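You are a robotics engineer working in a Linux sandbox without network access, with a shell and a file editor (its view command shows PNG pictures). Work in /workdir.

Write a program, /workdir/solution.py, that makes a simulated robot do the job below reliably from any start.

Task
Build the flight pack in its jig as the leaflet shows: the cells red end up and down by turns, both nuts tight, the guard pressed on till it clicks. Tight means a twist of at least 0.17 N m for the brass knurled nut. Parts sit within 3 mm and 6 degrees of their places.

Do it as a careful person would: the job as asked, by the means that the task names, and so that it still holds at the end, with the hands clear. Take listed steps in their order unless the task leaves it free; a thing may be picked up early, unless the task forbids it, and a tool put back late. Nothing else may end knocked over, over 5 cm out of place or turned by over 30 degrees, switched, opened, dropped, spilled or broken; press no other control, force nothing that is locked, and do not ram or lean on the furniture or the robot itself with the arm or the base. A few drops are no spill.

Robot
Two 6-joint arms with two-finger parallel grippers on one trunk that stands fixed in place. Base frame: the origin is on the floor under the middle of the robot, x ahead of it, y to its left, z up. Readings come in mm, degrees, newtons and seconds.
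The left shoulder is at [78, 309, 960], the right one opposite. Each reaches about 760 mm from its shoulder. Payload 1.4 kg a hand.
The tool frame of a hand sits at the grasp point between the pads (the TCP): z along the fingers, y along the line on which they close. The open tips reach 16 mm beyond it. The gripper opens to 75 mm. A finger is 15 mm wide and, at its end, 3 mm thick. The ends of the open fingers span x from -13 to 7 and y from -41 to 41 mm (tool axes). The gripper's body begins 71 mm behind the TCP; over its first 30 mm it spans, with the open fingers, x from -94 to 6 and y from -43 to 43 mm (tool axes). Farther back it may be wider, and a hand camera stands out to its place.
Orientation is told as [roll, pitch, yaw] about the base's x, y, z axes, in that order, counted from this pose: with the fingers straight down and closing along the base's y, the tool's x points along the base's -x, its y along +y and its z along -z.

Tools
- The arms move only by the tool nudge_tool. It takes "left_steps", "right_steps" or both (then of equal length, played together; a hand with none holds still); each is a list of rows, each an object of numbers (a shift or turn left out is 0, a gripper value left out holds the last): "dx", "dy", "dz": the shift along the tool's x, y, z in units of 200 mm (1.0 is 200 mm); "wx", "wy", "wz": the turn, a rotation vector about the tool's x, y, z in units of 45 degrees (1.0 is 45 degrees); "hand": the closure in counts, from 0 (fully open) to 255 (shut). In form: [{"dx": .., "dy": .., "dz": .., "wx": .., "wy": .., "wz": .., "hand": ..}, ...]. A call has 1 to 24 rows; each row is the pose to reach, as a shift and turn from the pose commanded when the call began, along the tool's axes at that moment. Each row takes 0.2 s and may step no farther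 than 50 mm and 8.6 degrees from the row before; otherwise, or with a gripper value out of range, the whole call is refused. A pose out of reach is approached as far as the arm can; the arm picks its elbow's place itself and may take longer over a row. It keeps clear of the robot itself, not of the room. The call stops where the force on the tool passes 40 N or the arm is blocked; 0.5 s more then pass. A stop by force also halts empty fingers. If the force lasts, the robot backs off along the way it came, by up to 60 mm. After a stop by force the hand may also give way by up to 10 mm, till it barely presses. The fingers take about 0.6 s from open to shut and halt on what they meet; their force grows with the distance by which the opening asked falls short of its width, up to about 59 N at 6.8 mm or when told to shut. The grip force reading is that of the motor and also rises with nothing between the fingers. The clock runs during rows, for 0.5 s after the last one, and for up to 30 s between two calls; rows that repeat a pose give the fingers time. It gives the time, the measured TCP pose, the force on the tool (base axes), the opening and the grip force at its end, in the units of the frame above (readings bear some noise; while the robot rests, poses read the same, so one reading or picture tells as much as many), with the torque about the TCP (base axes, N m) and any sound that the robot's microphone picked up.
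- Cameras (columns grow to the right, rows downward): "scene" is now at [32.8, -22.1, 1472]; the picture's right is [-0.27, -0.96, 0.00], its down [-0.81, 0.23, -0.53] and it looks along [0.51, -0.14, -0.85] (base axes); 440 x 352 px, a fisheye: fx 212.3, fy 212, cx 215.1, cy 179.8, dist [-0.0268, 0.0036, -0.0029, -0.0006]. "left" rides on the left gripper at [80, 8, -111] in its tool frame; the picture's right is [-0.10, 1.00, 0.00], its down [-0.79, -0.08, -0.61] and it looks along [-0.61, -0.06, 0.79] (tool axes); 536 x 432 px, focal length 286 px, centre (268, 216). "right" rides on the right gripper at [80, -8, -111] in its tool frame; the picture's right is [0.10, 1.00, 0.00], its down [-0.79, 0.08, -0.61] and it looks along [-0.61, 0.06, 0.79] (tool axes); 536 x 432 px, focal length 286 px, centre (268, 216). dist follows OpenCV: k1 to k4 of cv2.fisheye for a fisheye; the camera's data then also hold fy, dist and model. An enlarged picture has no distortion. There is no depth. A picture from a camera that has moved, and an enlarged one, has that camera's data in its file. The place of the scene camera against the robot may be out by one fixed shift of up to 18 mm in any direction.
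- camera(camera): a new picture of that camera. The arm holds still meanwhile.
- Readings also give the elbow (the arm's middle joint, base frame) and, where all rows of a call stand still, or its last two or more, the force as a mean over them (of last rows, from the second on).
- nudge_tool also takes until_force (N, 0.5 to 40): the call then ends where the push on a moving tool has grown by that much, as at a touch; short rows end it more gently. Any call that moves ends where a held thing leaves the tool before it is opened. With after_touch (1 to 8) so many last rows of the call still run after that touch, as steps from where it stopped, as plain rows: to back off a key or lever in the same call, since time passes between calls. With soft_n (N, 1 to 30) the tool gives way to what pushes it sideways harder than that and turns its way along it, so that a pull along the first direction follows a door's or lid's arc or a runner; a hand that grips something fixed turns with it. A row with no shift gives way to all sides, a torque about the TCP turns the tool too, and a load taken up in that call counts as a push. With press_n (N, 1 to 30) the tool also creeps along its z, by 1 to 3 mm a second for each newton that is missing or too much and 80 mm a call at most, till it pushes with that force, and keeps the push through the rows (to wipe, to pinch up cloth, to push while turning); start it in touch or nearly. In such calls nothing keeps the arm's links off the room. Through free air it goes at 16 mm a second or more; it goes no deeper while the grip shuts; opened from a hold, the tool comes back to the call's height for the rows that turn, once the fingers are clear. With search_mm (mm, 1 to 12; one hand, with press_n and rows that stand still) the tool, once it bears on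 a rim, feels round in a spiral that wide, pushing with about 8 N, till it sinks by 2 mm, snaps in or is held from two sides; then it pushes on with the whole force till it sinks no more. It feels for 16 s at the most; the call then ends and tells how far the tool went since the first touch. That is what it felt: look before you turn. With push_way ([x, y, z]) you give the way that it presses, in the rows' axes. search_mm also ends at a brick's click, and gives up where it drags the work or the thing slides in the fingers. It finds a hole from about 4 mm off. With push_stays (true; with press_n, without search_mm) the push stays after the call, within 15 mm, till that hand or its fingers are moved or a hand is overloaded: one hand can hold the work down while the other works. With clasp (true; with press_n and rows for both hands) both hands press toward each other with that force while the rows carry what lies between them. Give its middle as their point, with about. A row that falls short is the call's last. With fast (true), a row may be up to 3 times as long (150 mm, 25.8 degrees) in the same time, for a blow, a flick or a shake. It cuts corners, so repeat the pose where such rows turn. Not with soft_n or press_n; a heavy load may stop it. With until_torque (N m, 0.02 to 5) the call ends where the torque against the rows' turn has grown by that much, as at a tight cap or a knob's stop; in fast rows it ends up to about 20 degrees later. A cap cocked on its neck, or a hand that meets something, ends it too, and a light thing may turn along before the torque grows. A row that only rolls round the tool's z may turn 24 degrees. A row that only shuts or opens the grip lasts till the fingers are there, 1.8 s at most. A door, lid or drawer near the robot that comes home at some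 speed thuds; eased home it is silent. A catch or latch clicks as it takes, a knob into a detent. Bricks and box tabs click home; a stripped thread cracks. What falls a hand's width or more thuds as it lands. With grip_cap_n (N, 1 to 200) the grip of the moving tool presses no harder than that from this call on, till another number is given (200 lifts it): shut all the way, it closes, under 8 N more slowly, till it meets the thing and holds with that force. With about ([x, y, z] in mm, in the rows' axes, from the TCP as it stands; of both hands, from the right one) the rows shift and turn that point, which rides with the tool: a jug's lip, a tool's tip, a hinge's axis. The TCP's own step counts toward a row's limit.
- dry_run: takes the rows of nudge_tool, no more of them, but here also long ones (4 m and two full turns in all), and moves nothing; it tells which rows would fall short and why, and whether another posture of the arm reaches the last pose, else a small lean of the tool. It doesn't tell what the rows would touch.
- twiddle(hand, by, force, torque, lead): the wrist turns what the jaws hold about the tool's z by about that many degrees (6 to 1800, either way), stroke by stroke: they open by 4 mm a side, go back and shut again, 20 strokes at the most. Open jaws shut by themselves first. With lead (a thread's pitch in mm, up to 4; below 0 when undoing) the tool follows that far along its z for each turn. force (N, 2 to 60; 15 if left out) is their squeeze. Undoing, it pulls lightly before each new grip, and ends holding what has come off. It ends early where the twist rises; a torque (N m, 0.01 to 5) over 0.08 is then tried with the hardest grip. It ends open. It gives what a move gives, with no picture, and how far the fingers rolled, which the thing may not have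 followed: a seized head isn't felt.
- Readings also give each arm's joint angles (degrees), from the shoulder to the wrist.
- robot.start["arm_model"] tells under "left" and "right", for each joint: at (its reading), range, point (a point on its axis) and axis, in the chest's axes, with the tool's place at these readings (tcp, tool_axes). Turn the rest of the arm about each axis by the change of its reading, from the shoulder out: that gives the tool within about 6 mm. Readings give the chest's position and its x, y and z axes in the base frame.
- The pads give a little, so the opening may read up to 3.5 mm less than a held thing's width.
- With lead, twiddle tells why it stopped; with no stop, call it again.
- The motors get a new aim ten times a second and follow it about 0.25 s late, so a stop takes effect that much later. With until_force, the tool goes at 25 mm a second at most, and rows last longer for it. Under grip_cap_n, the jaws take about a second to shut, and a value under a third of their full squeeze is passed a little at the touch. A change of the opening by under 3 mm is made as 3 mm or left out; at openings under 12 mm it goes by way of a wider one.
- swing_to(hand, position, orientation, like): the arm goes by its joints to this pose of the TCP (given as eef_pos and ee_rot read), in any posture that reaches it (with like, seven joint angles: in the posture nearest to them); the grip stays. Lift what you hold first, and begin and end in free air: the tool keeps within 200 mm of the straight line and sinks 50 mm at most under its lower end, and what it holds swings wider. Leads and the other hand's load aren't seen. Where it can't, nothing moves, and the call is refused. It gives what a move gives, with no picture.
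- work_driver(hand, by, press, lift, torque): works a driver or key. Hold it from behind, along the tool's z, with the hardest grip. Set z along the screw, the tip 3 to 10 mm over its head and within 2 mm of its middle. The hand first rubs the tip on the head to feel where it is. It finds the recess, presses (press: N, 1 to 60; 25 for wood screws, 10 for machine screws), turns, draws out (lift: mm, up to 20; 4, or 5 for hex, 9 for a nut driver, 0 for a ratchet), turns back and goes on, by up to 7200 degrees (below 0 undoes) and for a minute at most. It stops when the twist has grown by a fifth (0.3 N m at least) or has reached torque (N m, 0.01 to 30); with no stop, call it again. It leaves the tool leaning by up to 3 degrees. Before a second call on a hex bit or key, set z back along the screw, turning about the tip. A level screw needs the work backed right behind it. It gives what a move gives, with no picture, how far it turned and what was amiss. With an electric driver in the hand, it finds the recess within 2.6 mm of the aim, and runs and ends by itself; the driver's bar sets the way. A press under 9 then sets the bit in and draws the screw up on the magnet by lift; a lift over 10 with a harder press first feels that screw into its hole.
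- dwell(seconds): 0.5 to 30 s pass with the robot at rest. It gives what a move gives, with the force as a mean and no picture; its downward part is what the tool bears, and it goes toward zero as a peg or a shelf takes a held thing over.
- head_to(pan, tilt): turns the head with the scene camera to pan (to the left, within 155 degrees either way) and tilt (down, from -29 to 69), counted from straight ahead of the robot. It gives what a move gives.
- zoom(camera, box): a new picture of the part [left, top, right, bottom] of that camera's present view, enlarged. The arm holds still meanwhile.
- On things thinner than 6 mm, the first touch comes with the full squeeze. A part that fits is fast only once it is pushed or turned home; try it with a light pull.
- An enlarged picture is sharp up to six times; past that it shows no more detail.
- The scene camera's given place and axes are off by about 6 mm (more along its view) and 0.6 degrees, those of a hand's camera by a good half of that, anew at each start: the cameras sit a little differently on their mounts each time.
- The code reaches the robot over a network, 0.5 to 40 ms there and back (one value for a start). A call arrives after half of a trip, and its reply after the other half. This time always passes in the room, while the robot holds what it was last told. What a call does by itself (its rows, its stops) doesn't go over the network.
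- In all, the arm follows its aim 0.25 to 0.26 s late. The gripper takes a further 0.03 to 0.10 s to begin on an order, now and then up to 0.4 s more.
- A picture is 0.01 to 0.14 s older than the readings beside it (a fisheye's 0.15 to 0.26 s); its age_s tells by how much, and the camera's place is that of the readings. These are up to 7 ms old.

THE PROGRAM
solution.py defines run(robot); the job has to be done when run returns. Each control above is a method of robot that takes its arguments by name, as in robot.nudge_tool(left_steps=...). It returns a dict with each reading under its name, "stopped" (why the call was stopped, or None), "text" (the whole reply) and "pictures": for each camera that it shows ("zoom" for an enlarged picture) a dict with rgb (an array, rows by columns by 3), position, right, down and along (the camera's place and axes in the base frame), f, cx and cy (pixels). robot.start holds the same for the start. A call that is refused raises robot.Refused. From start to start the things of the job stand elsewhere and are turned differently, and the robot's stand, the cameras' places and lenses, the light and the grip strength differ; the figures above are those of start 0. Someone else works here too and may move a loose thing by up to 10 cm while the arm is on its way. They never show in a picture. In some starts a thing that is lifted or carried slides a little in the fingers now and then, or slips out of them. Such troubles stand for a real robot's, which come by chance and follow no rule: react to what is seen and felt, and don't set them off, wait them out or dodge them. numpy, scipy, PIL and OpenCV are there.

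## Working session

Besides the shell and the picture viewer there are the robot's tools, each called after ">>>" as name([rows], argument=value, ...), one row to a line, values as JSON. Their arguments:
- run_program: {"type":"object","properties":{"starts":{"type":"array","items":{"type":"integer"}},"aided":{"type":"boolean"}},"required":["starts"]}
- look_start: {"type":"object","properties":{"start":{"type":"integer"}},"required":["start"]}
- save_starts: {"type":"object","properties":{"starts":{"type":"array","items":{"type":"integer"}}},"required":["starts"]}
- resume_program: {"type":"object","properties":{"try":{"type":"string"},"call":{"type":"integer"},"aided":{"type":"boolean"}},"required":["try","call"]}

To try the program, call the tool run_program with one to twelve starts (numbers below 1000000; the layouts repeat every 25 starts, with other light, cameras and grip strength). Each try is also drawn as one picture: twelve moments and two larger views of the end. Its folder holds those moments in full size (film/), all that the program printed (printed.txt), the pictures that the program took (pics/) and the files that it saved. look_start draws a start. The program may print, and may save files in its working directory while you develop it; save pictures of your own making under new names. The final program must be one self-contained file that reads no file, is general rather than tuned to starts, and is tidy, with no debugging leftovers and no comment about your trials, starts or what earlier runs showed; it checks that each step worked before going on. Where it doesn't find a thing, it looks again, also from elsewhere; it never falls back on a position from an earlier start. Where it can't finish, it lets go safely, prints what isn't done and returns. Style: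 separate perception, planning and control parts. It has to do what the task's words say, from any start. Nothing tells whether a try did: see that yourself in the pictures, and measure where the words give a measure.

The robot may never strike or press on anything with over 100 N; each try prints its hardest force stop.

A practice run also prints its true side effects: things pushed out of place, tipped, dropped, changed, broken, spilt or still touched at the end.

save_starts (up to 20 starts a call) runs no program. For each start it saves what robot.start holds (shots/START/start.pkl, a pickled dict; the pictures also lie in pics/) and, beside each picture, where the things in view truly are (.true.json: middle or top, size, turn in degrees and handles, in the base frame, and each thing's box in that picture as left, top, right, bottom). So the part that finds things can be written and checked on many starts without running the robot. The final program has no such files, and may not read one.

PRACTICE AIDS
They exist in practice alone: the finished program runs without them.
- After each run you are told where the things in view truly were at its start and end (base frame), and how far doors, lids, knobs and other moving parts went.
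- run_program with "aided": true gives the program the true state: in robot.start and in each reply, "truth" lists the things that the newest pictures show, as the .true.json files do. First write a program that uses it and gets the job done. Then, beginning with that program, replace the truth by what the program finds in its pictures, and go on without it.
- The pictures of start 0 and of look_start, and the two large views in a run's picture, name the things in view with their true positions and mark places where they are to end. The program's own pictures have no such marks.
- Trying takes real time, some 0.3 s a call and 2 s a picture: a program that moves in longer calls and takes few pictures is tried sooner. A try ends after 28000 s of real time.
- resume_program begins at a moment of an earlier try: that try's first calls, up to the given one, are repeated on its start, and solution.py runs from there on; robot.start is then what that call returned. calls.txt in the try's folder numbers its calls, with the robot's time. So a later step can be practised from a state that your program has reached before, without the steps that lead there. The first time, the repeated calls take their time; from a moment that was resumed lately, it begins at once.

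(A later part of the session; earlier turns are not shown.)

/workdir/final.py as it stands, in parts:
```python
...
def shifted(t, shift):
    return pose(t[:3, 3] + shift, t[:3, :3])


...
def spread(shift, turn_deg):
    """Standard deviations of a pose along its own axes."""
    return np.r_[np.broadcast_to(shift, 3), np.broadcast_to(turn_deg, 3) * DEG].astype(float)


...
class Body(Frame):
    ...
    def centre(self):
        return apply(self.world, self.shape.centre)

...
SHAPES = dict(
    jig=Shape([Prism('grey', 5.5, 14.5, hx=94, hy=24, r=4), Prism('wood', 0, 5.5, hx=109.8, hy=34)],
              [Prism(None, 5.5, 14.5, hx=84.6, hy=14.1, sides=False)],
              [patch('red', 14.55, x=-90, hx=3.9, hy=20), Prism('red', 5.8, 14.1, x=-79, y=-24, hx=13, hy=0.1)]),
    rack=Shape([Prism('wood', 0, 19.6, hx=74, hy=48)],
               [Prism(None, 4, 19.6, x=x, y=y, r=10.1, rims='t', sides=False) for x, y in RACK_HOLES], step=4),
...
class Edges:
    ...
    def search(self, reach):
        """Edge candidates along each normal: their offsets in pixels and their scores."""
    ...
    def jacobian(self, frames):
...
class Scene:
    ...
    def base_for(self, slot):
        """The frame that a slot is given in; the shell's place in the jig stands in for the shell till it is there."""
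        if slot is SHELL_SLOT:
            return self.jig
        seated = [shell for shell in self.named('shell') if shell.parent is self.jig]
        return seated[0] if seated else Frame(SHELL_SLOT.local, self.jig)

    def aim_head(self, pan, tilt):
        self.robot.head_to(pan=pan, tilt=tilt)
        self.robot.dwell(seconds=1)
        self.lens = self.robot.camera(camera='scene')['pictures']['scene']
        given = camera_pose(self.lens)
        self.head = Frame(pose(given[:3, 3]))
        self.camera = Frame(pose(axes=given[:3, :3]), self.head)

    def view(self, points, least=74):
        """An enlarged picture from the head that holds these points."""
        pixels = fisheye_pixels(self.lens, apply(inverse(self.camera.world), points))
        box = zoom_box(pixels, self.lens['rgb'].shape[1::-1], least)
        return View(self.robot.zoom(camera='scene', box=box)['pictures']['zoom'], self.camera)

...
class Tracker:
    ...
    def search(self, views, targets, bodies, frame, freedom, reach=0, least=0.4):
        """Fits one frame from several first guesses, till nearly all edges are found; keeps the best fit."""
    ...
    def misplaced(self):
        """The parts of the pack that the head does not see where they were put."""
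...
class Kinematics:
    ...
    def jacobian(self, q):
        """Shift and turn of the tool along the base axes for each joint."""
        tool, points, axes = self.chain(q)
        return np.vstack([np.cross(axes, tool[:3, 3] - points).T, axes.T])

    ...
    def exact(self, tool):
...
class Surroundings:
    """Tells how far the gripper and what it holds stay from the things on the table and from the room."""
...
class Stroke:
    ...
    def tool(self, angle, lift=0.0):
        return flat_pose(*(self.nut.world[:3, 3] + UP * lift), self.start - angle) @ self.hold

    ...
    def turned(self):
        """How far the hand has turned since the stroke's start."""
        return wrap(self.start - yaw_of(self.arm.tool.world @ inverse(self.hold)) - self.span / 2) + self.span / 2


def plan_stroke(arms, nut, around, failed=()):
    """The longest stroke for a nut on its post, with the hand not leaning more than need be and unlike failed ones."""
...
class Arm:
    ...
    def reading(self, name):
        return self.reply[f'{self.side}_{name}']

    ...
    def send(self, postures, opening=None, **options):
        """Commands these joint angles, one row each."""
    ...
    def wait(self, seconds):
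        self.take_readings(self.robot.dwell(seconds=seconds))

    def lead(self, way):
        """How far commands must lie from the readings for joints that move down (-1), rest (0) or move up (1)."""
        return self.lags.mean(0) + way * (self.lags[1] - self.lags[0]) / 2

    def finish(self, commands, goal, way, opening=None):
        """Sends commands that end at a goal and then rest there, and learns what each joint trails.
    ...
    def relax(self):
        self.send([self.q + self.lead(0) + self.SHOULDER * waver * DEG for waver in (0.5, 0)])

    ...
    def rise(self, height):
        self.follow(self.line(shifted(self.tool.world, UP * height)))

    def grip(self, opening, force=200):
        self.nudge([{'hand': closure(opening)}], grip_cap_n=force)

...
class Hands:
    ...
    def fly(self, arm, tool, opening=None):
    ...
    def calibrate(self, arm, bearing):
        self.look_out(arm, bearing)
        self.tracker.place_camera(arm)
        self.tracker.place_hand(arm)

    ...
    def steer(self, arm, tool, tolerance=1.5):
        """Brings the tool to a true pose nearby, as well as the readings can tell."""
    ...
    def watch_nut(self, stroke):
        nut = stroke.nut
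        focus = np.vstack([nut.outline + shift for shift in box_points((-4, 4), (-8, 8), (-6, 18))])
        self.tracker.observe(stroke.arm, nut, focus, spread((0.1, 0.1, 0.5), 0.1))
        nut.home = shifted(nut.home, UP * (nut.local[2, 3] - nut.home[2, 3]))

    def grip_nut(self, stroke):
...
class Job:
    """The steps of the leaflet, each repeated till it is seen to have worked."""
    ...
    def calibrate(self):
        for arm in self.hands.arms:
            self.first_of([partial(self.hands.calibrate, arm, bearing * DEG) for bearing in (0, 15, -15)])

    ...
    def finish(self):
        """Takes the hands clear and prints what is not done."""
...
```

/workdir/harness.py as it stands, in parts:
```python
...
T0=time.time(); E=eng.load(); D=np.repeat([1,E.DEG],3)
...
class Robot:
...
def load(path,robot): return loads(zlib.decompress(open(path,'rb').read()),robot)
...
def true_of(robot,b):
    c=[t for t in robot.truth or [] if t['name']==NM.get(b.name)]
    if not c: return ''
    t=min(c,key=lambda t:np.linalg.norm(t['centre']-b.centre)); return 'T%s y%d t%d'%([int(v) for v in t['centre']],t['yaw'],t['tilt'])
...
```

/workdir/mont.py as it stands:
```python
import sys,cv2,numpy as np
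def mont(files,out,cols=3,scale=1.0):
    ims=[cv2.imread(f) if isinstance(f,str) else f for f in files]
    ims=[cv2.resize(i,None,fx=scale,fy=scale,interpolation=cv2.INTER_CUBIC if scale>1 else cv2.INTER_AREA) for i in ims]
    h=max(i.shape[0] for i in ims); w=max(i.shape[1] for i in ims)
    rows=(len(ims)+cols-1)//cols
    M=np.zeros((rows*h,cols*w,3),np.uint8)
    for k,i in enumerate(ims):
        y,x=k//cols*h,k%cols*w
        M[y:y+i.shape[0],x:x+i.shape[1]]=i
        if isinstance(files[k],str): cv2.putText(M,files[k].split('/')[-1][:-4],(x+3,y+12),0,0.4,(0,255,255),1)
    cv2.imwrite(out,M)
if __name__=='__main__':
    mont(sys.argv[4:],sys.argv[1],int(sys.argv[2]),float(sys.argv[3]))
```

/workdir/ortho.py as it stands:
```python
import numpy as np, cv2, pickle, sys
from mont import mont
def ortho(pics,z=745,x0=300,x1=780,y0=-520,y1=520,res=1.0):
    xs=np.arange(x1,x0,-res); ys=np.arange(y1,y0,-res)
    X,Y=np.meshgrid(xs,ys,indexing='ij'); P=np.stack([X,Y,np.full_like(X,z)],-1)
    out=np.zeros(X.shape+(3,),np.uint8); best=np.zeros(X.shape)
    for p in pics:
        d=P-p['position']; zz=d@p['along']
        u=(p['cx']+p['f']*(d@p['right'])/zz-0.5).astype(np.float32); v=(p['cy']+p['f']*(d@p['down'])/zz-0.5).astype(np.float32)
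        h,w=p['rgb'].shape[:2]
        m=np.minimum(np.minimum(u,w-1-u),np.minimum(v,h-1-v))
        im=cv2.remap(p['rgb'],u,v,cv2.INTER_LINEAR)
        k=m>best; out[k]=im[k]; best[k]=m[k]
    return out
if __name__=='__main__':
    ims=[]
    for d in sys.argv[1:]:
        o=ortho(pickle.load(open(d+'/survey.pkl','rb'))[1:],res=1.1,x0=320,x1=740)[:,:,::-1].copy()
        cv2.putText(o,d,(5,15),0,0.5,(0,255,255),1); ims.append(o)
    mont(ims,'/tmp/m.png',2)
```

View /tmp/n63.png

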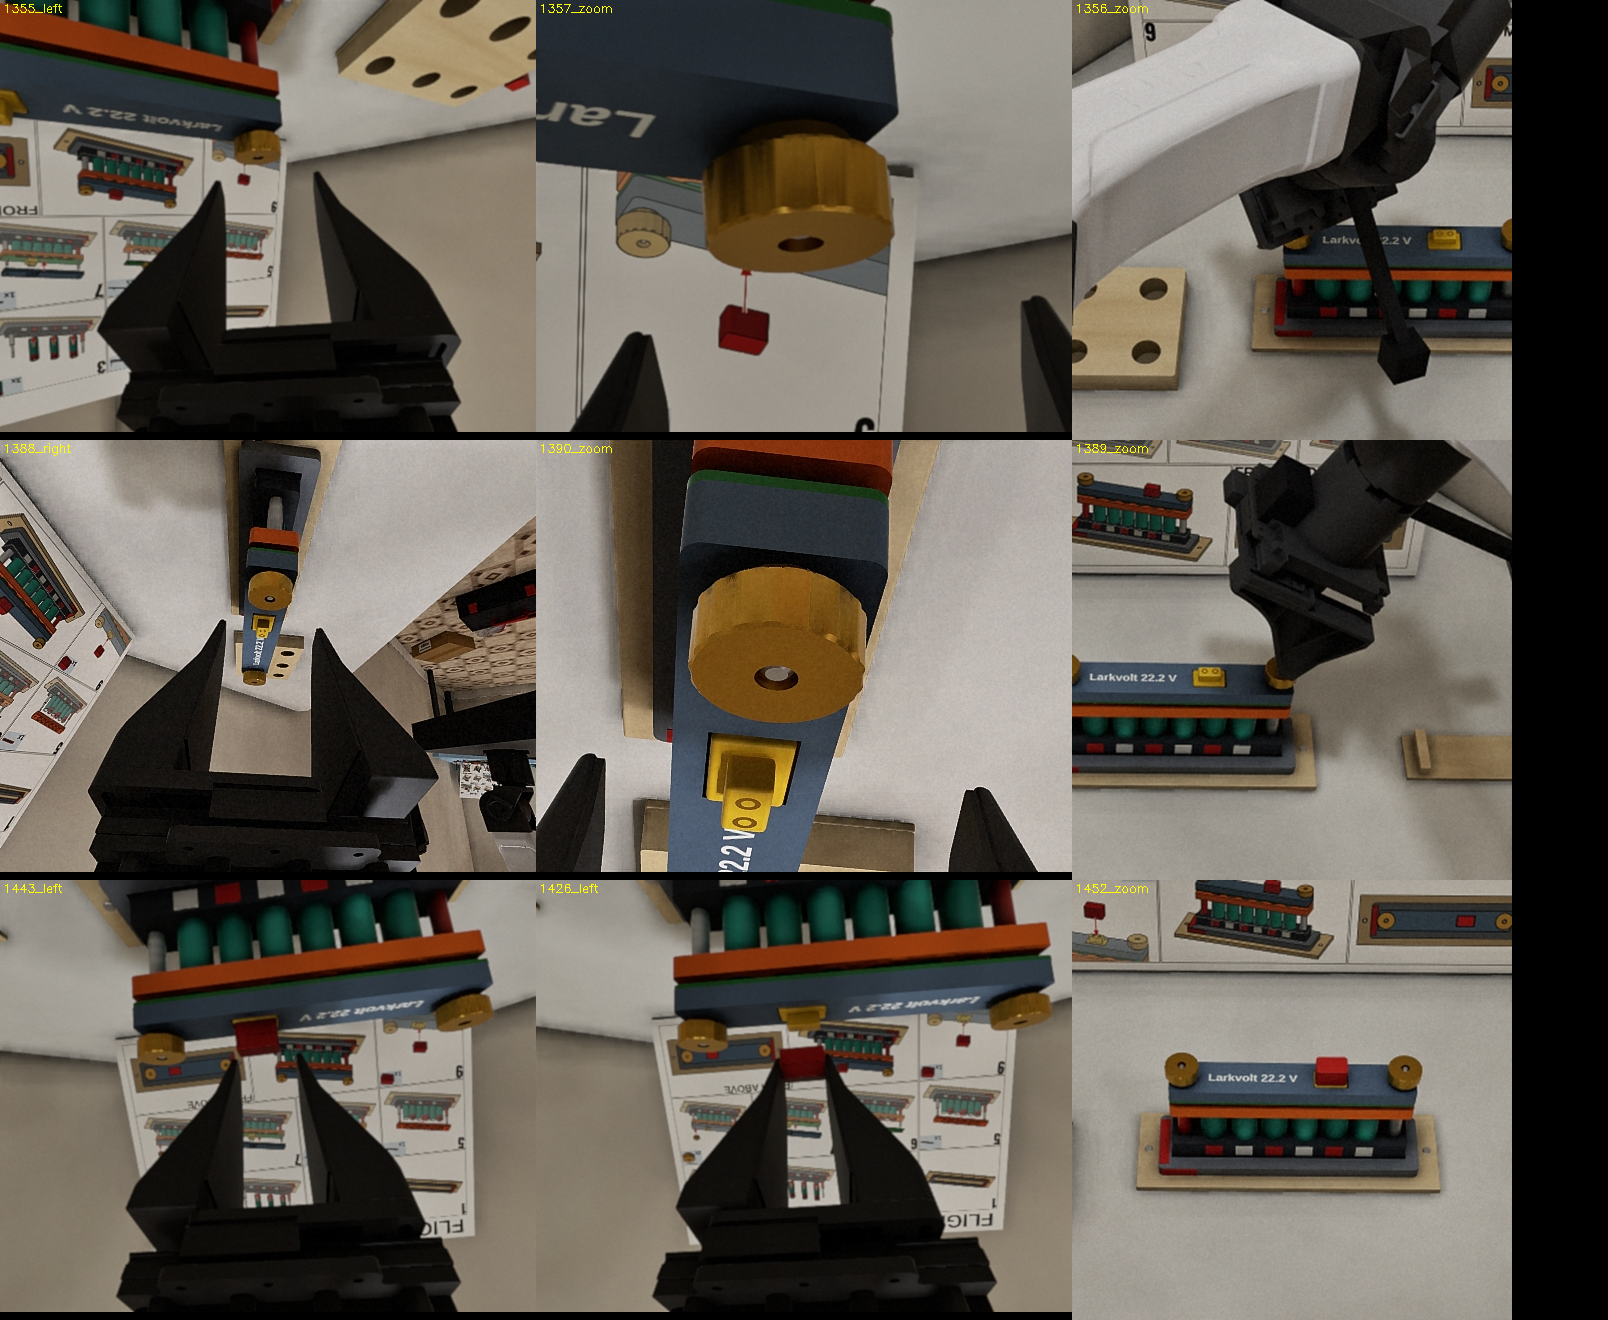

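```bash
cd /workdir; grep -n "^class Scene" solution.py; awk '/^class Scene/,/^class Tracker/' solution.py | head -260; grep -n "^class Stroke" solution.py; awk '/^class Stroke/,/^def row_marks/' solution.py; sed -n 2290,2352p solution.py; sed -n 2404,2428p solution.py
```

```text
995:class Scene:
class Scene:
    """What is known of the things on the table, and the head camera that looks at them."""

    LIKELY, SURE = 0.25, 0.5

    def __init__(self, robot):
        self.robot = robot
        self.bodies, self.walls, self.leaflet, self.front = [], [], None, None
        self.lens = self.head = self.camera = self.jig = self.rack = None
        self.stale = False

    def named(self, name):
        return [body for body in self.bodies if body.name == name]

    def loose(self, name=None):
        return [body for body in self.bodies
                if body.parent is None and body.name in STOCK and name in (None, body.name)]

    def lacks(self, name):
        return len(self.named(name)) < STOCK[name]

    def is_on_table(self, place):
        return not self.walls or (place[0, 3] > self.front - 10
                                  and all((inverse(wall) @ place)[0, 3] < 10 for wall in self.walls))

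    def base_for(self, slot):
        """The frame that a slot is given in; the shell's place in the jig stands in for the shell till it is there."""
        if slot is SHELL_SLOT:
            return self.jig
        seated = [shell for shell in self.named('shell') if shell.parent is self.jig]
        return seated[0] if seated else Frame(SHELL_SLOT.local, self.jig)

    def aim_head(self, pan, tilt):
        self.robot.head_to(pan=pan, tilt=tilt)
        self.robot.dwell(seconds=1)
        self.lens = self.robot.camera(camera='scene')['pictures']['scene']
        given = camera_pose(self.lens)
        self.head = Frame(pose(given[:3, 3]))
        self.camera = Frame(pose(axes=given[:3, :3]), self.head)

    def view(self, points, least=74):
        """An enlarged picture from the head that holds these points."""
        pixels = fisheye_pixels(self.lens, apply(inverse(self.camera.world), points))
        box = zoom_box(pixels, self.lens['rgb'].shape[1::-1], least)
        return View(self.robot.zoom(camera='scene', box=box)['pictures']['zoom'], self.camera)

    def close_view(self, body):
        return self.view(np.vstack([body.outline + shift for shift in box_points((-15, 15), (-15, 15), [0])]))

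    def overview(self):
        """A map from enlarged pictures of the whole table."""
        return Map([self.view(np.array(box_points((340, 740), (y - 170, y + 170), [TABLE_Z])))
                    for y in (-330, 0, 330)])

    def settle(self, body, views, freedom, hiding=()):
        """Fits one body to the views and tells how well it is borne out, from 0 to 1."""
        bodies, parent = [*(b for b in self.bodies if b is not body), *hiding, body], body.parent
        stand = Frame(pose(body.centre, rot(UP * yaw_of(body.world))))
        body.attach(stand)
        fit = Fit(views, [body], bodies, {stand: freedom}).coarse(14).refine(8, 5, 3, 2)
        body.attach(parent)
        share, count = fit.support(body)
        return share * min(1, count / 20) * agreement(body, views, bodies)

    def runs_into_fixture(self, body):
        """Whether a body would share its room with the jig, the rack, the stand or the pack."""
        fixed = [other for other in self.bodies if other.name not in STOCK or other.parent is not None]
        return any(body.shape.clearance(apply(inverse(body.world), other.skin)) < -4 for other in fixed)

    def best_of(self, name, places, views, hiding=(), guided=False):
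        """The body of that kind that the views bear out best near one of the places, and how well."""
        best, free = (0.0, None), name in STOCK and not guided
        for place in places:
            body = Body(name, SHAPES[name], place)
            seeing = [view for view in views if view.inside(view.project(body.centre), 0)] or views
            for body.local in perches(body, seeing[0].camera.world[:3, 3], self.bodies) if free else [place]:
                propped = free and (is_propped(body) or name == 'board')
                quality = self.settle(body, views, GUIDED if guided else PROPPED if propped else FLAT, hiding)
                quality *= 0.88 if propped else 1
                quality *= 0.4 if free and self.runs_into_fixture(body) else 1
                quality *= 1 if body.world[2, 2] > 0.7 or name == 'cell' else 0.92
                if quality > best[0]:
                    best = (quality, Body(name, body.shape, body.local))
        return best

    def review(self, part, views, hiding):
        """Turns a part another way round if close views bear that out much better."""
        self.bodies.remove(part)
        own = self.best_of(part.name, [part.world], views, hiding)[0]
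        places = [place for place in variants(part) if not looks_alike(part, place)]
        quality, rival = self.best_of(part.name, places, views, hiding)
        self.bodies.append(part)
        if quality > max(1.35 * own, 0.15) and not looks_alike(part, rival.local):
            part.local = rival.local
            raise Surprise(f'the {part.name} lies another way round than it seemed')

    def rough_finds(self, name, chart, hiding=()):
        """Bodies of that kind that a map suggests, with how well they are borne out."""
        found = []
        for rest in RESTS.get(name, [UPRIGHT])[:2 if name in ('nut', 'guard') else 3]:
            yaws = distinct_yaws(name, rest, 5 if SHAPES[name].high[0] > 30 else 12)
            candidates = chart.candidates(SHAPES[name], resting(name, rest), yaws, 3)
            found += [self.best_of(name, [place], chart.views, hiding)
                      for score, place in candidates if score > 0.7 * candidates[0][0] and self.is_on_table(place)]
            if name == 'shell' and any(quality > self.SURE for quality, _ in found):
                break
        return sorted((find for find in found if find[0] > 0.08), key=lambda find: -find[0])

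    def find(self, name, chart, hints=(), hiding=()):
        """Adds the best supported new part of that kind, if any; the head looks closely at each likely place."""
        best = (self.LIKELY, None)
        for place in hints:
            views = [self.close_view(Body(name, SHAPES[name], place))]
            best = max(best, self.best_of(name, [place], views, guided=True), key=lambda find: find[0])
        tried = []
        for _, body in self.rough_finds(name, chart, hiding) if best[0] < self.SURE else []:
            if len(tried) < 3 and all(np.linalg.norm(body.centre - centre) > 8 for centre in tried):
                tried.append(body.centre)
                views = chart.views if hiding else [self.close_view(body)]
                best = max(best, self.best_of(name, variants(body), views, hiding), key=lambda find: find[0])
                if best[0] > self.SURE:
                    break
        if best[1] is not None:
            self.bodies.append(best[1])
            chart.explain([best[1]])
        return best[1]

    def fill_rack(self, views):
        """A cell for each hole of the rack that shows one, the right way up."""
        cells = [Body('cell', SHAPES['cell'], self.rack.world @ pose((x, y, 4))) for x, y in RACK_HOLES]
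        self.bodies += cells
        scores = {}
        for cell in cells:
            options = [cell.local @ resting('cell', rest) for rest in (UPRIGHT, OVER)]
            both = []
            for cell.local in options:
                both.append(agreement(cell, views, self.bodies))
            cell.local, scores[cell] = options[int(np.argmax(both))], max(both)
            if scores[cell] < 0.3:
                self.bodies.remove(cell)
        while len(self.named('cell')) > STOCK['cell']:
            self.bodies.remove(min(self.loose('cell'), key=scores.get))

    def take_stock(self, chart, slot=None):
        """Finds all loose parts anew, also in the slot at hand; one that the head cannot see keeps its place."""
        before = self.loose()
        self.bodies = [body for body in self.bodies if body not in before]
        self.fill_rack(chart.views)
        chart.explain(self.bodies)
        for name in STOCK:
            hints = []
            if slot is not None and slot.name == name:
                place = self.base_for(slot).world @ slot.local
                hints = [shifted(place, UP * height) for height in (0, slot.entry / 2, slot.entry)]
            while self.lacks(name) and self.find(name, chart, hints):
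                hints = []
        for body in before:
            if self.lacks(body.name) and self.is_hidden(body) and (slot is None or slot.name != body.name):
                self.bodies.append(body)
        for board in self.loose('board'):
            others = [body for body in self.bodies if body is not board]
            places = perches(board, self.camera.world[:3, 3], others)
            if board.local[2, 3] < TABLE_Z + 30:
                board.local = next(place for place in places if place[2, 3] < TABLE_Z + 30)
        self.stale = False

    def is_hidden(self, body):
        eye = self.camera.world[:3, 3]
        rays = body.skin - eye
        return np.mean(cast(self.bodies, eye, unit(rays))[0] < np.linalg.norm(rays, axis=1) - 5) > 0.5

    def survey(self, pan, tilt):
        """Finds the fixtures, the parts and the edges of the room, and corrects the head camera's height and tilt."""
        self.aim_head(pan, tilt)
        self.bodies, chart = [], self.overview()
        for name in ('jig', 'rack', 'stand'):
            found = [body for quality, body in self.rough_finds(name, chart)[:1] if quality > self.LIKELY]
            self.bodies += found
            chart.explain(found)
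        if not (self.named('jig') and self.named('rack')):
            raise Trouble('the jig or the rack was not found')
        self.jig, self.rack = self.bodies[:2]
        self.take_stock(chart)
        self.adjust(chart.views)
        self.find_room(chart)

    def adjust(self, views):
        free = {self.head: spread((0.01, 0.01, 12), (0.6, 0.6, 0.01))}
        for body in self.bodies:
            if body.name == 'cell' and body.lies_on(self.rack):
                body.attach(self.rack)
            else:
                free[body] = lying_spread((PROPPED if is_propped(body) else FLAT) * (3, 3, 1, 1, 1, 1), body.world)
        Fit(views, self.bodies, self.bodies, free).refine(5, 3, 2, 2)
        for cell in self.named('cell'):
            cell.attach(None)

    def find_room(self, chart):
        """The walls of the corner and the leaflet show as dark lines where they meet the table."""
        jig = self.jig.world[:3, 3]
        self.walls = [chart.dark_line(jig, way * DEG, np.arange(280, 500, 2.5), 260, [0], [way * 6.5])
                      for way in (-45, 45)]
        foot = chart.dark_line(jig, 0, np.arange(90, 240, 2.0), 430, np.arange(-6, 6.1) * DEG, np.arange(-40, 41, 10))
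        self.leaflet = Body('leaflet', SHAPES['leaflet'], foot @ flat_pose(0, 0, 0, -90 * DEG))
        self.front = chart.front_edge(jig)


class Tracker:
1822:class Stroke:
class Stroke:
    """The turn that an arm gives a nut on its post with one grip, clockwise from above."""

    OPENING = 44.0
    STEP, LONGEST = 5 * DEG, 170 * DEG
    HOLDS = Grasps(([(0, 0, 14, 0)], {0: 23}, range(-55, 56, 5))).holds

    def __init__(self, arm, nut, hold, start, span):
        self.arm, self.nut, self.hold, self.start, self.span = arm, nut, hold, start, span

    def tool(self, angle, lift=0.0):
        return flat_pose(*(self.nut.world[:3, 3] + UP * lift), self.start - angle) @ self.hold

    def angles(self, end):
        return np.linspace(0, end, int(end / (8 * DEG)) + 2)

    def way_back(self, start):
        """Postures that take the open fingers back in an arch, well above the cover."""
        arch = [(start * (1 - share), 10 * np.sin(np.pi * share) ** 0.7) for share in np.linspace(0.05, 0.95, 13)]
        return [self.arm.posture_for(self.tool(angle, lift)) for angle, lift in [*arch, (0, 0)]]

    def turned(self):
        """How far the hand has turned since the stroke's start."""
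        return wrap(self.start - yaw_of(self.arm.tool.world @ inverse(self.hold)) - self.span / 2) + self.span / 2


def plan_stroke(arms, nut, around, failed=()):
    """The longest stroke for a nut on its post, with the hand not leaning more than need be and unlike failed ones."""
    best, best_worth = None, -np.inf
    seat = apply(nut.parent.world, (nut.local[0, 3], 0, COVER_TOP))
    turns = np.array([flat_pose(*seat, yaw) for yaw in np.arange(0, 2 * np.pi - 0.01, Stroke.STEP)])
    for hold in Stroke.HOLDS:
        tools = turns @ hold
        clear = np.array([around.gripper(tool, Stroke.OPENING) > 2 for tool in tools])
        for arm in arms:
            span = -Stroke.STEP
            doubt = sum(old.arm is arm and old.nut is nut and np.abs(old.hold - hold)[2, :3].max() < 0.15
                        for old in failed)
            for k, fits in enumerate(np.tile(clear & (reach_costs(arm, tools, 16, around) < 4), 2)):
                span = min(span + Stroke.STEP, Stroke.LONGEST) if fits else -Stroke.STEP
                worth = np.log(max(span, 0.01)) - 0.8 * np.arccos(-hold[2, 2]) - 0.05 * arm.parked - 0.25 * doubt
                if span > 25 * DEG and worth > best_worth:
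                    best, best_worth = Stroke(arm, nut, hold, k * Stroke.STEP, span), worth
    if best is None:
        raise Trouble('the nut is out of reach')
    return best


ROW_SPAN = np.array([3.6, 3.6, 4.5, 6.0, 6.0, 7.0]) * DEG


def row_marks(route):


class Hands:
    """The moves that the assembly steps are made of."""

    NUT_SQUEEZE, NUT_TWIST = 30.0, 0.27

    def __init__(self, robot, scene):
        self.scene, self.tracker = scene, Tracker(scene)
        self.arms = [Arm(robot, side) for side in ('left', 'right')]
        self.random, self.unfinished_strokes = np.random.default_rng(1), []

    # Free flight

    def park(self, arm):
        if not arm.parked:
            arm.travel(Router(arm, self.scene).plan(arm.park_posture))
            arm.parked = True

    def fly(self, arm, tool, opening=None):
        for other in self.arms:
            if other is not arm:
                self.park(other)
        posture = arm.posture_for(tool)
        miss = displacement(arm.true_tool(posture), tool)
        if arm.kin.solve(arm.kin.forward(posture))[1] < 0 or np.abs(miss).max() > 3:
            raise Trouble(f'the {arm.side} arm cannot reach there')
        arm.travel(Router(arm, self.scene, opening).plan(posture), opening)

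    def look_out(self, arm, bearing):
        """Holds a hand high over the table, turned that far from the jig."""
        way = self.scene.jig.centre - arm.kin.base
        axes = rot(UP * (np.arctan2(way[1], way[0]) + bearing))
        spot = arm.kin.base * (1, 1, 0) + axes @ (390, 0, TABLE_Z + 190)
        self.fly(arm, pose(spot, axes @ rot((0, -10 * DEG, 0)) @ FINGERS_DOWN), FULL_OPENING)

    def calibrate(self, arm, bearing):
        self.look_out(arm, bearing)
        self.tracker.place_camera(arm)
        self.tracker.place_hand(arm)

    def look_round(self, name):
        for arm, bearing in box_points(self.arms, np.array([0, -30, 30]) * DEG):
            if self.scene.lacks(name):
                with suppress(Trouble):
                    self.look_out(arm, bearing)
                    self.tracker.look_for(arm, name)

    def steer(self, arm, tool, tolerance=1.5):
        """Brings the tool to a true pose nearby, as well as the readings can tell."""
        arm.anchor()
        if np.linalg.norm(arm.tool.world[:3, 3] - tool[:3, 3]) > 4:
            arm.follow(arm.line(tool))
        weights = 1 / spread(tolerance, tolerance * 1.2)
        for _ in range(4):
            miss, slopes = arm.slopes(lambda at: weights * displacement(tool, at))
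            if np.linalg.norm(miss) < 1:
                break
            arm.trim(arm.best_trim(miss, slopes))

    # Taking and leaving

    def approach(self, arm, part, hold, rise, opening):
    def back_off(self, arm):
        """Puts down what a hand still holds, or else opens it and draws it up; then parks it."""
        if arm.parked:
            return
        arm.wait(1)
        part = arm.held
        if part is not None and arm.opening > 5:
            arm.rise(clear_rise(self.scene, part))
            with suppress(Trouble):
                self.tracker.observe(arm, part, part.outline, spread(3, 6))
            self.put_down(arm, *plan_put_down(arm, self.scene, self.random))
        else:
            if part is not None:
                part.attach(None)
                part.local, arm.held = grounded(part), None
            if arm.shut and arm.opening > 3:
                arm.relax()
                arm.grip(arm.opening + 12)
            if arm.tool.world[2, 3] < TABLE_Z + 130:
                arm.rise(LIFT)
        self.park(arm)

    # Fitting parts

    def watch(self, arm, seat):
```

```bash
cd /workdir; grep -n "SLOT" solution.py | head -30; awk '/^class Body/,/^def /' solution.py | head -120; sed -n 150,200p harness.py; cat eng.py | head -30
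```

```text
440:SHELL_SLOT = Slot('shell', pose((0, 0, 6)), 9, 0.6, 28)
441:CELL_SLOTS = [Slot('cell', pose((x, 0, 4)) @ resting('cell', rest), 19.9, 0.55, 76)
443:PLATE_SLOTS = [Slot(name, pose((0, 0, level)), POST_TOP - level, 1.0, POST_TOP - level + 18)
445:NUT_SLOTS = [Slot('nut', pose((x, 0, COVER_TOP + THREAD_LENGTH)), POST_TOP - COVER_TOP - THREAD_LENGTH, 1.0, 26)
447:GUARD_SLOT = Slot('guard', pose((CONNECTOR_X, 0, COVER_TOP)), 7.4, 0.6, 26)
448:SLOTS = [SHELL_SLOT, *CELL_SLOTS, *PLATE_SLOTS, *NUT_SLOTS, GUARD_SLOT]
1022:        if slot is SHELL_SLOT:
1025:        return seated[0] if seated else Frame(SHELL_SLOT.local, self.jig)
1778:        plan = self.by_table(part, source, self.goal(part, next(slot for slot in SLOTS if slot.name == part.name)))
2589:        self.filled, self.placings, self.tight = {}, dict.fromkeys(SLOTS, 0), False
2614:        if self.filled and self.filled[SHELL_SLOT] in self.hands.tracker.misplaced():
2645:                if slot is GUARD_SLOT:
2648:                    home = seat.is_within(height, 8 if slot in NUT_SLOTS else 4)
2649:                if home and slot in NUT_SLOTS and seat.height < -0.6 * THREAD_LENGTH:
2670:        if plan.slot is GUARD_SLOT:
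2691:        first, second = NUT_SLOTS
2703:        for slot in (SHELL_SLOT, *CELL_SLOTS, *PLATE_SLOTS):
2708:        self.insist(GUARD_SLOT, self.fill)
2716:        missing = [f'{slot.name} not fitted' for slot in SLOTS if slot not in self.filled]
class Body(Frame):
    def __init__(self, name, shape, local, parent=None):
        super().__init__(local, parent)
        self.name, self.shape = name, shape

    @property
    def centre(self):
        return apply(self.world, self.shape.centre)

    @property
    def outline(self):
        return apply(self.world, self.shape.corners)

    @property
    def skin(self):
        return apply(self.world, self.shape.skin)

    def lies_on(self, other):
        planes = ConvexHull(other.outline[:, :2], qhull_options='QJ').equations
        over = self.skin[(self.skin[:, :2] @ planes[:, :2].T + planes[:, 2]).max(1) < 0]
        return len(over) > 0 and over[:, 2].min() > other.outline[:, 2].min() + 3


# Colour of each material on a level and on an upright face, in a picture where the table top reads 200.
COLOURS = dict(
    table=((200, 200, 200), (150, 150, 150)), robot=((24, 24, 24), (24, 24, 24)), black=((43, 45, 50), (19, 20, 21)),
    grey=((108, 114, 124), (50, 50, 52)), white=((190, 190, 190), (135, 137, 136)),
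    steel=((148, 146, 143), (106, 105, 106)), wood=((184, 168, 132), (102, 89, 63)), red=((166, 34, 29), (104, 21, 18)),
    orange=((206, 98, 34), (105, 44, 13)), green=((32, 99, 42), (18, 55, 24)), yellow=((201, 169, 41), (132, 106, 12)),
    copper=((160, 118, 38), (100, 72, 24)), gold=((95, 72, 26), (70, 52, 20)), blue=((79, 98, 121), (40, 50, 63)),
    teal=((32, 118, 100), (30, 84, 69)), brass=((146, 104, 31), (122, 92, 34)))
MATERIALS = list(COLOURS)
BRASS_GLARE = (240, 222, 135)


POSTS = (-75.0, 75.0)
POCKETS = [(i - 2.5) * 21.5 for i in range(6)]
RACK_HOLES = box_points((-52.0, 0.0, 52.0), (-28.0, 28.0))
CONNECTOR_X = 26.0
POST_TOP = 93.0


def bar(material, height):
    def nudge(self,rows,**k):
        if time.time()-T0>real and not fin: raise Abort
        return old_nudge(self,rows,**k)
    E.Arm.nudge=nudge
    if ck: del J.prepare; E.Job.prepare=lambda self:None
    try:
        try: J.build()
        except (E.Trouble,robot.Refused) as t: print('Stopped:',t)
        except Abort: print('aborted'); save(robot,J); return
        fin.append(1); J.finish()
    except Exception: log(traceback.format_exc()); raise
    robot.camera(camera='scene'); log('end',robot.n,robot.t,'real',time.time()-T0); print('calls',robot.n,'t',robot.t,'real %d'%(time.time()-T0))

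def moves(path):
    out=[]
    with open(path,'rb') as f:
        try:
            while 1: out.append(pickle.load(f))
        except EOFError: return out
def note_commands(robot):
    old=E.Arm.nudge
    def nudge(self,rows,**k):
        robot.note=(self.side,self.command,self.lags.copy()); return old(self,rows,**k)
    E.Arm.nudge=nudge
_trace=trace
def trace(robot,pics=True):
    _trace(robot,pics)
    old_review,old_best=E.Scene.review,E.Scene.best_of
    def review(self,part,views,hiding):
        res=[]
        def bo(s,*a,**k):
            r=old_best(s,*a,**k); res.append('%.2f t%d'%(r[0],E.tilt_of(r[1].world)/E.DEG) if r[1] else '-'); return r
        E.Scene.best_of=bo
        if part.name in('nut','guard'): open('revi%04d.pkl'%robot.n,'wb').write(zlib.compress(dumps((self,part,views,hiding)),1))
        try: return old_review(self,part,views,hiding)
        finally: E.Scene.best_of=old_best; log('review',robot.n,brief(part),res,true_of(robot,part))
    E.Scene.review=review
import types,glob,sys,numpy as np,cv2
np.set_printoptions(precision=2,suppress=True,linewidth=200)
def load(files=None):
    E=types.ModuleType('E'); sys.modules['E']=E
    for f in sorted(glob.glob('/workdir/src/*.py')):
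        if files is None or f.split('/')[-1][0] in files: exec(compile(open(f).read(),f,'exec'),E.__dict__)
    return E
def draw(E,view,targets,bodies,scale=2,edges=None):
    im=cv2.resize(np.ascontiguousarray(view.raw[:,:,::-1]),None,fx=scale,fy=scale,interpolation=cv2.INTER_CUBIC)
    e=E.Edges(view,targets,bodies)
    if len(e):
        e.search(3); o,t=e.choose(np.zeros(len(e)),1.5)
        for p,tt,w in zip(e.pixels,t,e.weight):
            c=((p+0.5)*scale-0.5)*16
            cv2.circle(im,(int(c[0]),int(c[1])),int(16*(1.2 if w>0.3 else 0.6)),(0,255,0) if tt>0.16 else (255,0,255),-1,cv2.LINE_AA,4)
    return im
```

>>> save_starts(starts=[63])

```text
shots/63: start.pkl, pics/000_scene.true.json, pics/000_right.true.json, pics/000_left.true.json
```

```bash
cd /workdir; sed -n 2036,2056p solution.py; sed -n 2140,2168p solution.py; sed -n 436,448p solution.py; ls /tmp/scene*.pkl; cat t_scene.py; awk '/^class Tracker/,/^class Kin/' solution.py | head -130
```

```text
    SCATTER = np.array([0.08, 0.25, 0.15, 0.1, 0.1, 0.2]) * DEG
    STIFFNESS = np.array([80, 80, 80, 10, 10, 10]) * 1000.0
    SHOULDER = np.eye(6)[1]

    def __init__(self, robot, side):
        self.robot, self.side = robot, side
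        self.kin = Kinematics(robot.start, side)
        self.errors = ArmErrors(self.kin)
        self.tool = Frame(np.eye(4))
        self.jaws = {sign: Frame(np.eye(4), self.tool) for sign in (-1, 1)}
        self.fingers = [Body('finger', hull, np.eye(4), self.jaws[sign])
                        for sign in (-1, 1) for hull in FINGER_HULLS[sign]]
        self.bodies = self.fingers + [Body('palm', hull, np.eye(4), self.tool) for hull in PALM_HULLS]
        self.held, self.parked, self.shut, self.adrift, self.clicks = None, False, False, False, 0
        self.lags = np.array([-self.FRICTION, self.FRICTION])
        self.take_readings(robot.start)
        self.command = self.read
        self.camera = Frame(inverse(self.read) @ camera_pose(robot.start['pictures'][side]), self.tool)
        sign = 1 if side == 'left' else -1
        self.park_posture = self.kin.exact(pose((170, 458 * sign, 985), rot(UP * sign * 52 * DEG) @ FINGERS_DOWN))

        self.lags = np.clip(self.lags, np.outer([-1.9, 0.3], self.FRICTION), np.outer([-0.3, 1.9], self.FRICTION))

    def follow(self, postures, opening=None, rest=True, **options):
        """Goes along the postures, leading each joint by what it trails in its direction of travel."""
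        commands, way = [], np.zeros(6)
        path = np.array([self.q, *postures])
        for k, q in enumerate(postures):
            ahead = path[min(k + 2, len(postures))] - path[k]
            way = np.where(np.abs(ahead) > 0.1 * DEG, np.sign(ahead), way)
            commands.append(q + self.lead(way))
        if rest:
            self.finish(commands, postures[-1], way, opening)
        else:
            self.send(commands + commands[-1:], opening, **options)

    def relax(self):
        self.send([self.q + self.lead(0) + self.SHOULDER * waver * DEG for waver in (0.5, 0)])

    def trim(self, change):
        """Turns some joints by a little and leaves the others at rest."""
        self.finish([], self.q + change, np.sign(change))

    def push(self, point, force, rows=5):
        """Commands the joints so far past their places that they push a point straight down with that force."""
        lever = point - self.tool.world[:3, 3]
        wrench = np.r_[-UP, np.cross(lever, -UP)] * force
        goal = self.q + (self.kin.jacobian(self.q).T @ wrench) / self.STIFFNESS
        start = self.kin.exact(self.command)
        self.send([start + (goal - start) * min(1, (k + 1) / rows) for k in range(rows + 2)])


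COVER_TOP = 81.0
THREAD_LENGTH, THREAD_PITCH = 4.7, 0.8
SHELL_SLOT = Slot('shell', pose((0, 0, 6)), 9, 0.6, 28)
CELL_SLOTS = [Slot('cell', pose((x, 0, 4)) @ resting('cell', rest), 19.9, 0.55, 76)
              for first, rest in ((0, UPRIGHT), (1, OVER)) for x in POCKETS[first::2]]
PLATE_SLOTS = [Slot(name, pose((0, 0, level)), POST_TOP - level, 1.0, POST_TOP - level + 18)
               for name, level in (('spacer', 55), ('board', 69), ('cover', 71))]
NUT_SLOTS = [Slot('nut', pose((x, 0, COVER_TOP + THREAD_LENGTH)), POST_TOP - COVER_TOP - THREAD_LENGTH, 1.0, 26)
             for x in POSTS]
GUARD_SLOT = Slot('guard', pose((CONNECTOR_X, 0, COVER_TOP)), 7.4, 0.6, 26)
SLOTS = [SHELL_SLOT, *CELL_SLOTS, *PLATE_SLOTS, *NUT_SLOTS, GUARD_SLOT]
/tmp/scene0.pkl
/tmp/scene1.pkl
/tmp/scene10.pkl
/tmp/scene11.pkl
/tmp/scene12.pkl
/tmp/scene13.pkl
/tmp/scene14.pkl
/tmp/scene15.pkl
/tmp/scene16.pkl
/tmp/scene17.pkl
/tmp/scene18.pkl
/tmp/scene19.pkl
/tmp/scene2.pkl
/tmp/scene3.pkl
/tmp/scene4.pkl
/tmp/scene5.pkl
/tmp/scene6.pkl
/tmp/scene6_old.pkl
/tmp/scene7.pkl
/tmp/scene8.pkl
/tmp/scene9.pkl
import eng,pickle,numpy as np,cv2,glob,json,time,sys
from mont import mont
from ortho import ortho
from t_dbg import E,mk
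def truth(s):
    th={}
    for f in glob.glob(f'shots/{s}/pics/*.true.json'):
        for t in json.load(open(f))['things']: th[(t['name'],tuple(t['centre']))]=t
    if s>=10:
        for t in pickle.load(open(f'runs/034_start{s}/truth.pkl','rb')): th[(t['name'],tuple(t['centre']))]=t
    return list(th.values())
NM=dict(cell='lithium cell',shell='cell shell',spacer='orange spacer frame',board='green contact board',cover='blue pack cover',nut='brass knurled nut',guard='red connector guard')
ims=[];ST={}
for s in map(int,sys.argv[1:]):
    sc,views=mk(s)
    t0=time.time(); sc.survey(0,58); T=truth(s)
    pickle.dump(([(b.name,b.world) for b in sc.bodies],sc.walls,sc.leaflet.world,sc.front),open(f'/tmp/scene{s}.pkl','wb'))
    rows=[]
    for b in sc.bodies:
        c=[t for t in T if t['name']==NM.get(b.name)]
        if c:
            t=min(c,key=lambda t:np.linalg.norm(t['centre']-b.centre))
            rows.append((b.name,b.centre-t['centre'],E.wrap(E.yaw_of(b.world)-t['yaw']*E.DEG,2*np.pi/(E.SYMMETRY[b.name] or 1e9))/E.DEG,E.tilt_of(b.world)/E.DEG-t['tilt']))
    m=np.median([r[1] for r in rows],0)
    print(s,'%.1fs'%(time.time()-t0),len(sc.bodies),'front %.0f'%(sc.front-sc.jig.world[0,3]),'off',m,[(r[0],(r[1]-m).round(1).tolist(),round(r[2]),round(r[3])) for r in rows if np.abs(r[1]-m).max()>2.5 or abs(r[2])>2 or abs(r[3])>2])
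class Tracker:
    """Follows a hand and the part that it works on in new pictures; the things nearby serve as marks."""

    SEEN = 0.3
    SEATED = spread((0.4, 0.4, 0.25), (0.6, 0.3, 0.3))
    RESTING = spread((0.6, 0.6, 0.05), (0.05, 0.05, 0.2))

    def __init__(self, scene):
        self.scene = scene

    def search(self, views, targets, bodies, frame, freedom, reach=0, least=0.4):
        """Fits one frame from several first guesses, till nearly all edges are found; keeps the best fit."""
        start, best = frame.local, (least, None, frame.local)
        for guess in [np.zeros(6), *np.random.default_rng(2).normal(size=(15, 6)) * freedom]:
            frame.local = start
            fit = Fit(views, targets, bodies, {frame: freedom})
            fit.move(guess)
            (fit.coarse(reach) if reach else fit).refine(16, 10, 6, 3, 2)
            shares, counts = np.array([fit.support(body) for body in targets]).T
            best = max(best, (shares @ counts / max(counts.sum(), 100), fit, frame.local), key=lambda find: find[0])
            if best[0] > 0.8:
                break
        _, fit, frame.local = best
        if fit is None:
            raise Trouble('a hand camera does not show what it should')
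        return fit

    def place_camera(self, arm):
        """Finds how the hand camera sits on its mount, from the open fingers."""
        wide = arm.wide_view()
        tips = apply(arm.tool.world, box_points((-20, 8), (-50, 50), (-15, 18)))
        ends = [body for body in arm.fingers if body.shape.high[2] > -20]
        views = [wide, *arm.close_views(wide, tips)]
        return self.search(views, ends, arm.bodies, arm.camera, spread((2.5, 2.5, 5), 0.3))

    def place_hand(self, arm):
        """Finds a hand's pose from all the things that its camera shows; the arm forgets what contradicts that."""
        things, expected = self.scene.bodies, arm.tool.local
        fit = self.search([arm.wide_view()], things, things + arm.bodies, arm.tool, spread(13, 2.2), 60, 0.55)
        if (np.abs(twist_between(expected, arm.tool.local)) > 4 * arm.tool_spread()).any():
            arm.forget()
        arm.learn(fit.covariance(arm.tool))
        return fit

    def is_seen(self, fit, body, least_count=25, expected=0):
        """Whether a body's edges were found, unless few show; the head's view is left out, as the arm may hide it."""
        share, count = fit.support(body, [view for view in fit.views if view.camera is not self.scene.camera] or None)
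        return share * count > self.SEEN * max(count, expected) or max(count, expected) < least_count

    def observe(self, arm, part, focus, freedom, head=True):
        """Fits the hand, the part and the marks to new pictures of the focus points."""
        middle, bodies = focus.mean(0), self.scene.bodies + arm.bodies
        marks = [body for body in self.scene.bodies
                 if body is not part and np.linalg.norm(body.outline - middle, axis=1).min() < 170]
        free = {body: lying_spread(self.RESTING, body.world) if body.home is None else self.SEATED for body in marks}
        free.update({arm.tool: arm.tool_spread() * 1.5, part: freedom})
        views = [arm.wide_view()] + ([self.scene.view(focus)] if head else [])
        before = {frame: frame.local for frame in free}
        expected = 0.6 * Edges(views[0], [part], bodies).weight.sum()
        fit = Fit(views, [part, *marks], bodies, free).refine(12, 7, 3)
        views += arm.close_views(views[0], focus)
        fit.refine(5, 3, 2)
        suspects = [part, arm.tool]
        while not self.is_seen(fit, part, expected=expected):
            for frame, local in before.items():
                frame.local = local
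            if not suspects:
                raise Trouble(f'the {part.name} is not where it should be')
            if suspects.pop(0) is part:
                Fit(views, [part], bodies, {part: freedom * 6}).coarse(25).refine(16, 10, 6)
            else:
                with suppress(Trouble):
                    self.search(views[:1], [part, *marks], bodies, arm.tool, spread(6, 1.5), 25, 0.55)
            fit = Fit(views, [part, *marks], bodies, free).refine(7, 5, 3, 2)
        arm.learn(fit.covariance(arm.tool))
        self.scene.stale |= not all(self.is_seen(fit, body, 60) for body in marks if body.parent is None)
        return fit

    def in_rack(self, part):
        return part.name == 'cell' and part.lies_on(self.scene.rack)

    def locate(self, arm, part):
        """The first look from above at a loose part, which also tells how it lies and whether on something."""
        before, in_rack = part.outline, self.in_rack(part)
        if not in_rack and part.name in ('cell', 'cover', 'nut', 'guard'):
            wide = arm.wide_view()
            self.scene.review(part, [wide, *arm.close_views(wide, part.outline)], arm.bodies)
        self.observe(arm, part, part.outline, lying_spread(FLAT / 2, part.world) if in_rack else spread(3, 3))
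        if not in_rack and not is_propped(part, 4):
            part.local = grounded(part)
        self.check_still(part, before, 16)

    def follow(self, arm, part):
        """A later look at a loose part."""
        before, flat = part.outline, self.in_rack(part) or not is_propped(part)
        freedom = lying_spread(FLAT / 5, part.world) if flat else spread(1, 1)
        self.observe(arm, part, part.outline, freedom, head=not flat)
        self.check_still(part, before, 7)

    @staticmethod
    def check_still(part, outline, limit):
        if np.linalg.norm(part.outline - outline, axis=1).max() > limit:
            raise Trouble(f'the {part.name} has moved')

    def look_for(self, arm, name):
        """Searches a hand camera's view for the parts of a kind that are missing."""
        chart = Map(self.place_hand(arm).views)
        chart.explain(self.scene.bodies + arm.bodies)
        while self.scene.lacks(name) and self.scene.find(name, chart, hiding=arm.bodies):
            pass

    def misplaced(self):
        """The parts of the pack that the head does not see where they were put."""
        pack = [body for body in self.scene.bodies if body.home is not None]
        view = self.scene.view(np.vstack([body.outline for body in pack]))
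        fit = Fit([view], pack, self.scene.bodies, {body: self.SEATED * 3 for body in pack}).refine(8, 5, 3, 2)
        return [body for body in pack if not self.is_seen(fit, body, 30)
                or (np.abs(twist_between(body.home, body.local)) > spread(3, 6)).any()]


# ======================================================================================
# Planning
# ======================================================================================

MOVING_JOINTS = [0, 1, 3, 4, 5, 6]


def skew(v):
    return np.array([[0, -v[2], v[1]], [v[2], 0, -v[0]], [-v[1], v[0], 0]])
```

```bash
cd /workdir; cmp solution.py /tmp/final_v2.py && cp solution.py /workdir/final_keep.py && cat > twist_test.py <<'E'
import sys; sys.path.insert(0,'/workdir')
from harness import *
def run(robot):
    first=pickle.load(open('/workdir/shots/63/start.pkl','rb'))
    now=robot.start
    robot=Robot(robot,1384)
    print([(t['name'].split()[-1],[int(v) for v in t['centre']],int(t['yaw']),int(t['tilt'])) for t in now.get('truth') or []])
    pics={s:robot.camera(camera=s)['pictures'][s] for s in('left','right')}
    robot.start={**first,**{k:v for k,v in now.items() if k!='pictures'},'pictures':pics}
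    J=E.Job(robot); S=J.scene; H=J.hands
    S.aim_head(0,58)
    shell=[t for t in robot.truth if t['name']=='cell shell'][0]
    bodies,walls,leaflet,front=pickle.load(open('/tmp/scene13.pkl','rb'))
    off=np.r_[np.array(shell['centre'][:2])-bodies[0][1][:2,3],0]; print('offset',off)
    S.bodies=[E.Body(n,E.SHAPES[n],E.shifted(w,off)) for n,w in bodies if n in('jig','rack','stand')]
    S.jig,S.rack=S.bodies[:2]; S.walls=[E.shifted(w,off) for w in walls]; S.front=front+off[0]
    S.leaflet=E.Body('leaflet',E.SHAPES['leaflet'],E.shifted(leaflet,off))
    for slot in E.SLOTS:
        b=E.Body(slot.name,E.SHAPES[slot.name],slot.local,S.base_for(slot))
        if slot in E.NUT_SLOTS: b.local=E.shifted(b.local,-E.UP*(E.THREAD_LENGTH+0.3))
        b.home=b.local; S.bodies.append(b); J.filled[slot]=b
    views=[S.view(np.vstack([b.outline for b in S.bodies]))]
    H.tracker.search(views,S.bodies,S.bodies,S.head,E.spread(8,0.5),25,0.3)
    print('misplaced',[b.name for b in H.tracker.misplaced()])
    for arm in H.arms: arm.parked=True
    J.calibrate()
    for slot in E.NUT_SLOTS:
        nut=J.filled[slot]
        st=E.plan_stroke(H.arms,nut,E.Surroundings(S,[nut])); arm=st.arm
        H.fly(arm,st.tool(0,22),st.OPENING); H.watch_nut(st); H.steer(arm,st.tool(0),2.2); H.watch_nut(st)
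        print('nut',nut.centre.round(),'above cover %.2f'%(nut.home[2,3]-E.COVER_TOP),true_of(robot,nut))
        H.grip_nut(st); arm.wait(1); T0=np.array(arm.reading('ft_torque')); robot.camera(camera=arm.side)
        print(' gripped, torque',T0.round(2).tolist(),true_of(robot,nut))
        base=arm.kin.exact(arm.command); q0=arm.q.copy()
        for want in(0.1,0.2,0.3,0.4):
            dq=(arm.kin.jacobian(q0).T@np.r_[0,0,0,-E.UP*want*1000])/arm.STIFFNESS
            try: arm.send([arm.q+dq+arm.lead(np.sign(dq)*(np.abs(dq)>0.1*E.DEG))]*4)
            except E.Trouble as t: print('  stop',t)
            arm.wait(1); T=np.array(arm.reading('ft_torque')); robot.camera(camera=arm.side)
            print('  asked %.1f'%want,'Tz %.2f'%T[2],'grown %.2f'%(T[2]-T0[2]),'hand turned %.1f'%(st.turned()/E.DEG),true_of(robot,nut))
        arm.relax(); arm.grip(st.OPENING); arm.rise(22); H.watch_nut(st)
        print(' after',true_of(robot,nut))
    J.tight=True; J.finish()
E
cp twist_test.py solution.py; grep -n "def jacobian" -A10 final.py
```

```text
659:    def jacobian(self, frames):
660-        pull = self.pull()
661-        out = np.zeros((len(self), 6 * len(frames)))
662-        for k, frame in enumerate(frames):
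663-            sign = np.array([float(frame in body.chain()) for body in self.targets])[self.owner]
664-            sign -= frame in self.view.camera.chain()
665-            world = frame.world
666-            moment = np.cross(self.points - world[:3, 3], pull)
667-            out[:, 6 * k:6 * k + 6] = sign[:, None] * np.c_[pull @ world[:3, :3], moment @ world[:3, :3]]
668-        return out
669-
--
1368:    def jacobian(self, q):
1369-        """Shift and turn of the tool along the base axes for each joint."""
1370-        tool, points, axes = self.chain(q)
1371-        return np.vstack([np.cross(axes, tool[:3, 3] - points).T, axes.T])
1372-
1373-    def solve(self, tools):
1374-        """Joint angles for one or many tool poses, and the angle left to the nearest limit."""
1375-        axes = tools[..., :3, :3]
1376-        wrist = tools[..., :3, 3] + axes @ self.wrist
1377-        dx, dy = wrist[..., 0] - self.base[0], wrist[..., 1] - self.base[1]
1378-        swing = np.arctan2(dy, dx)
```

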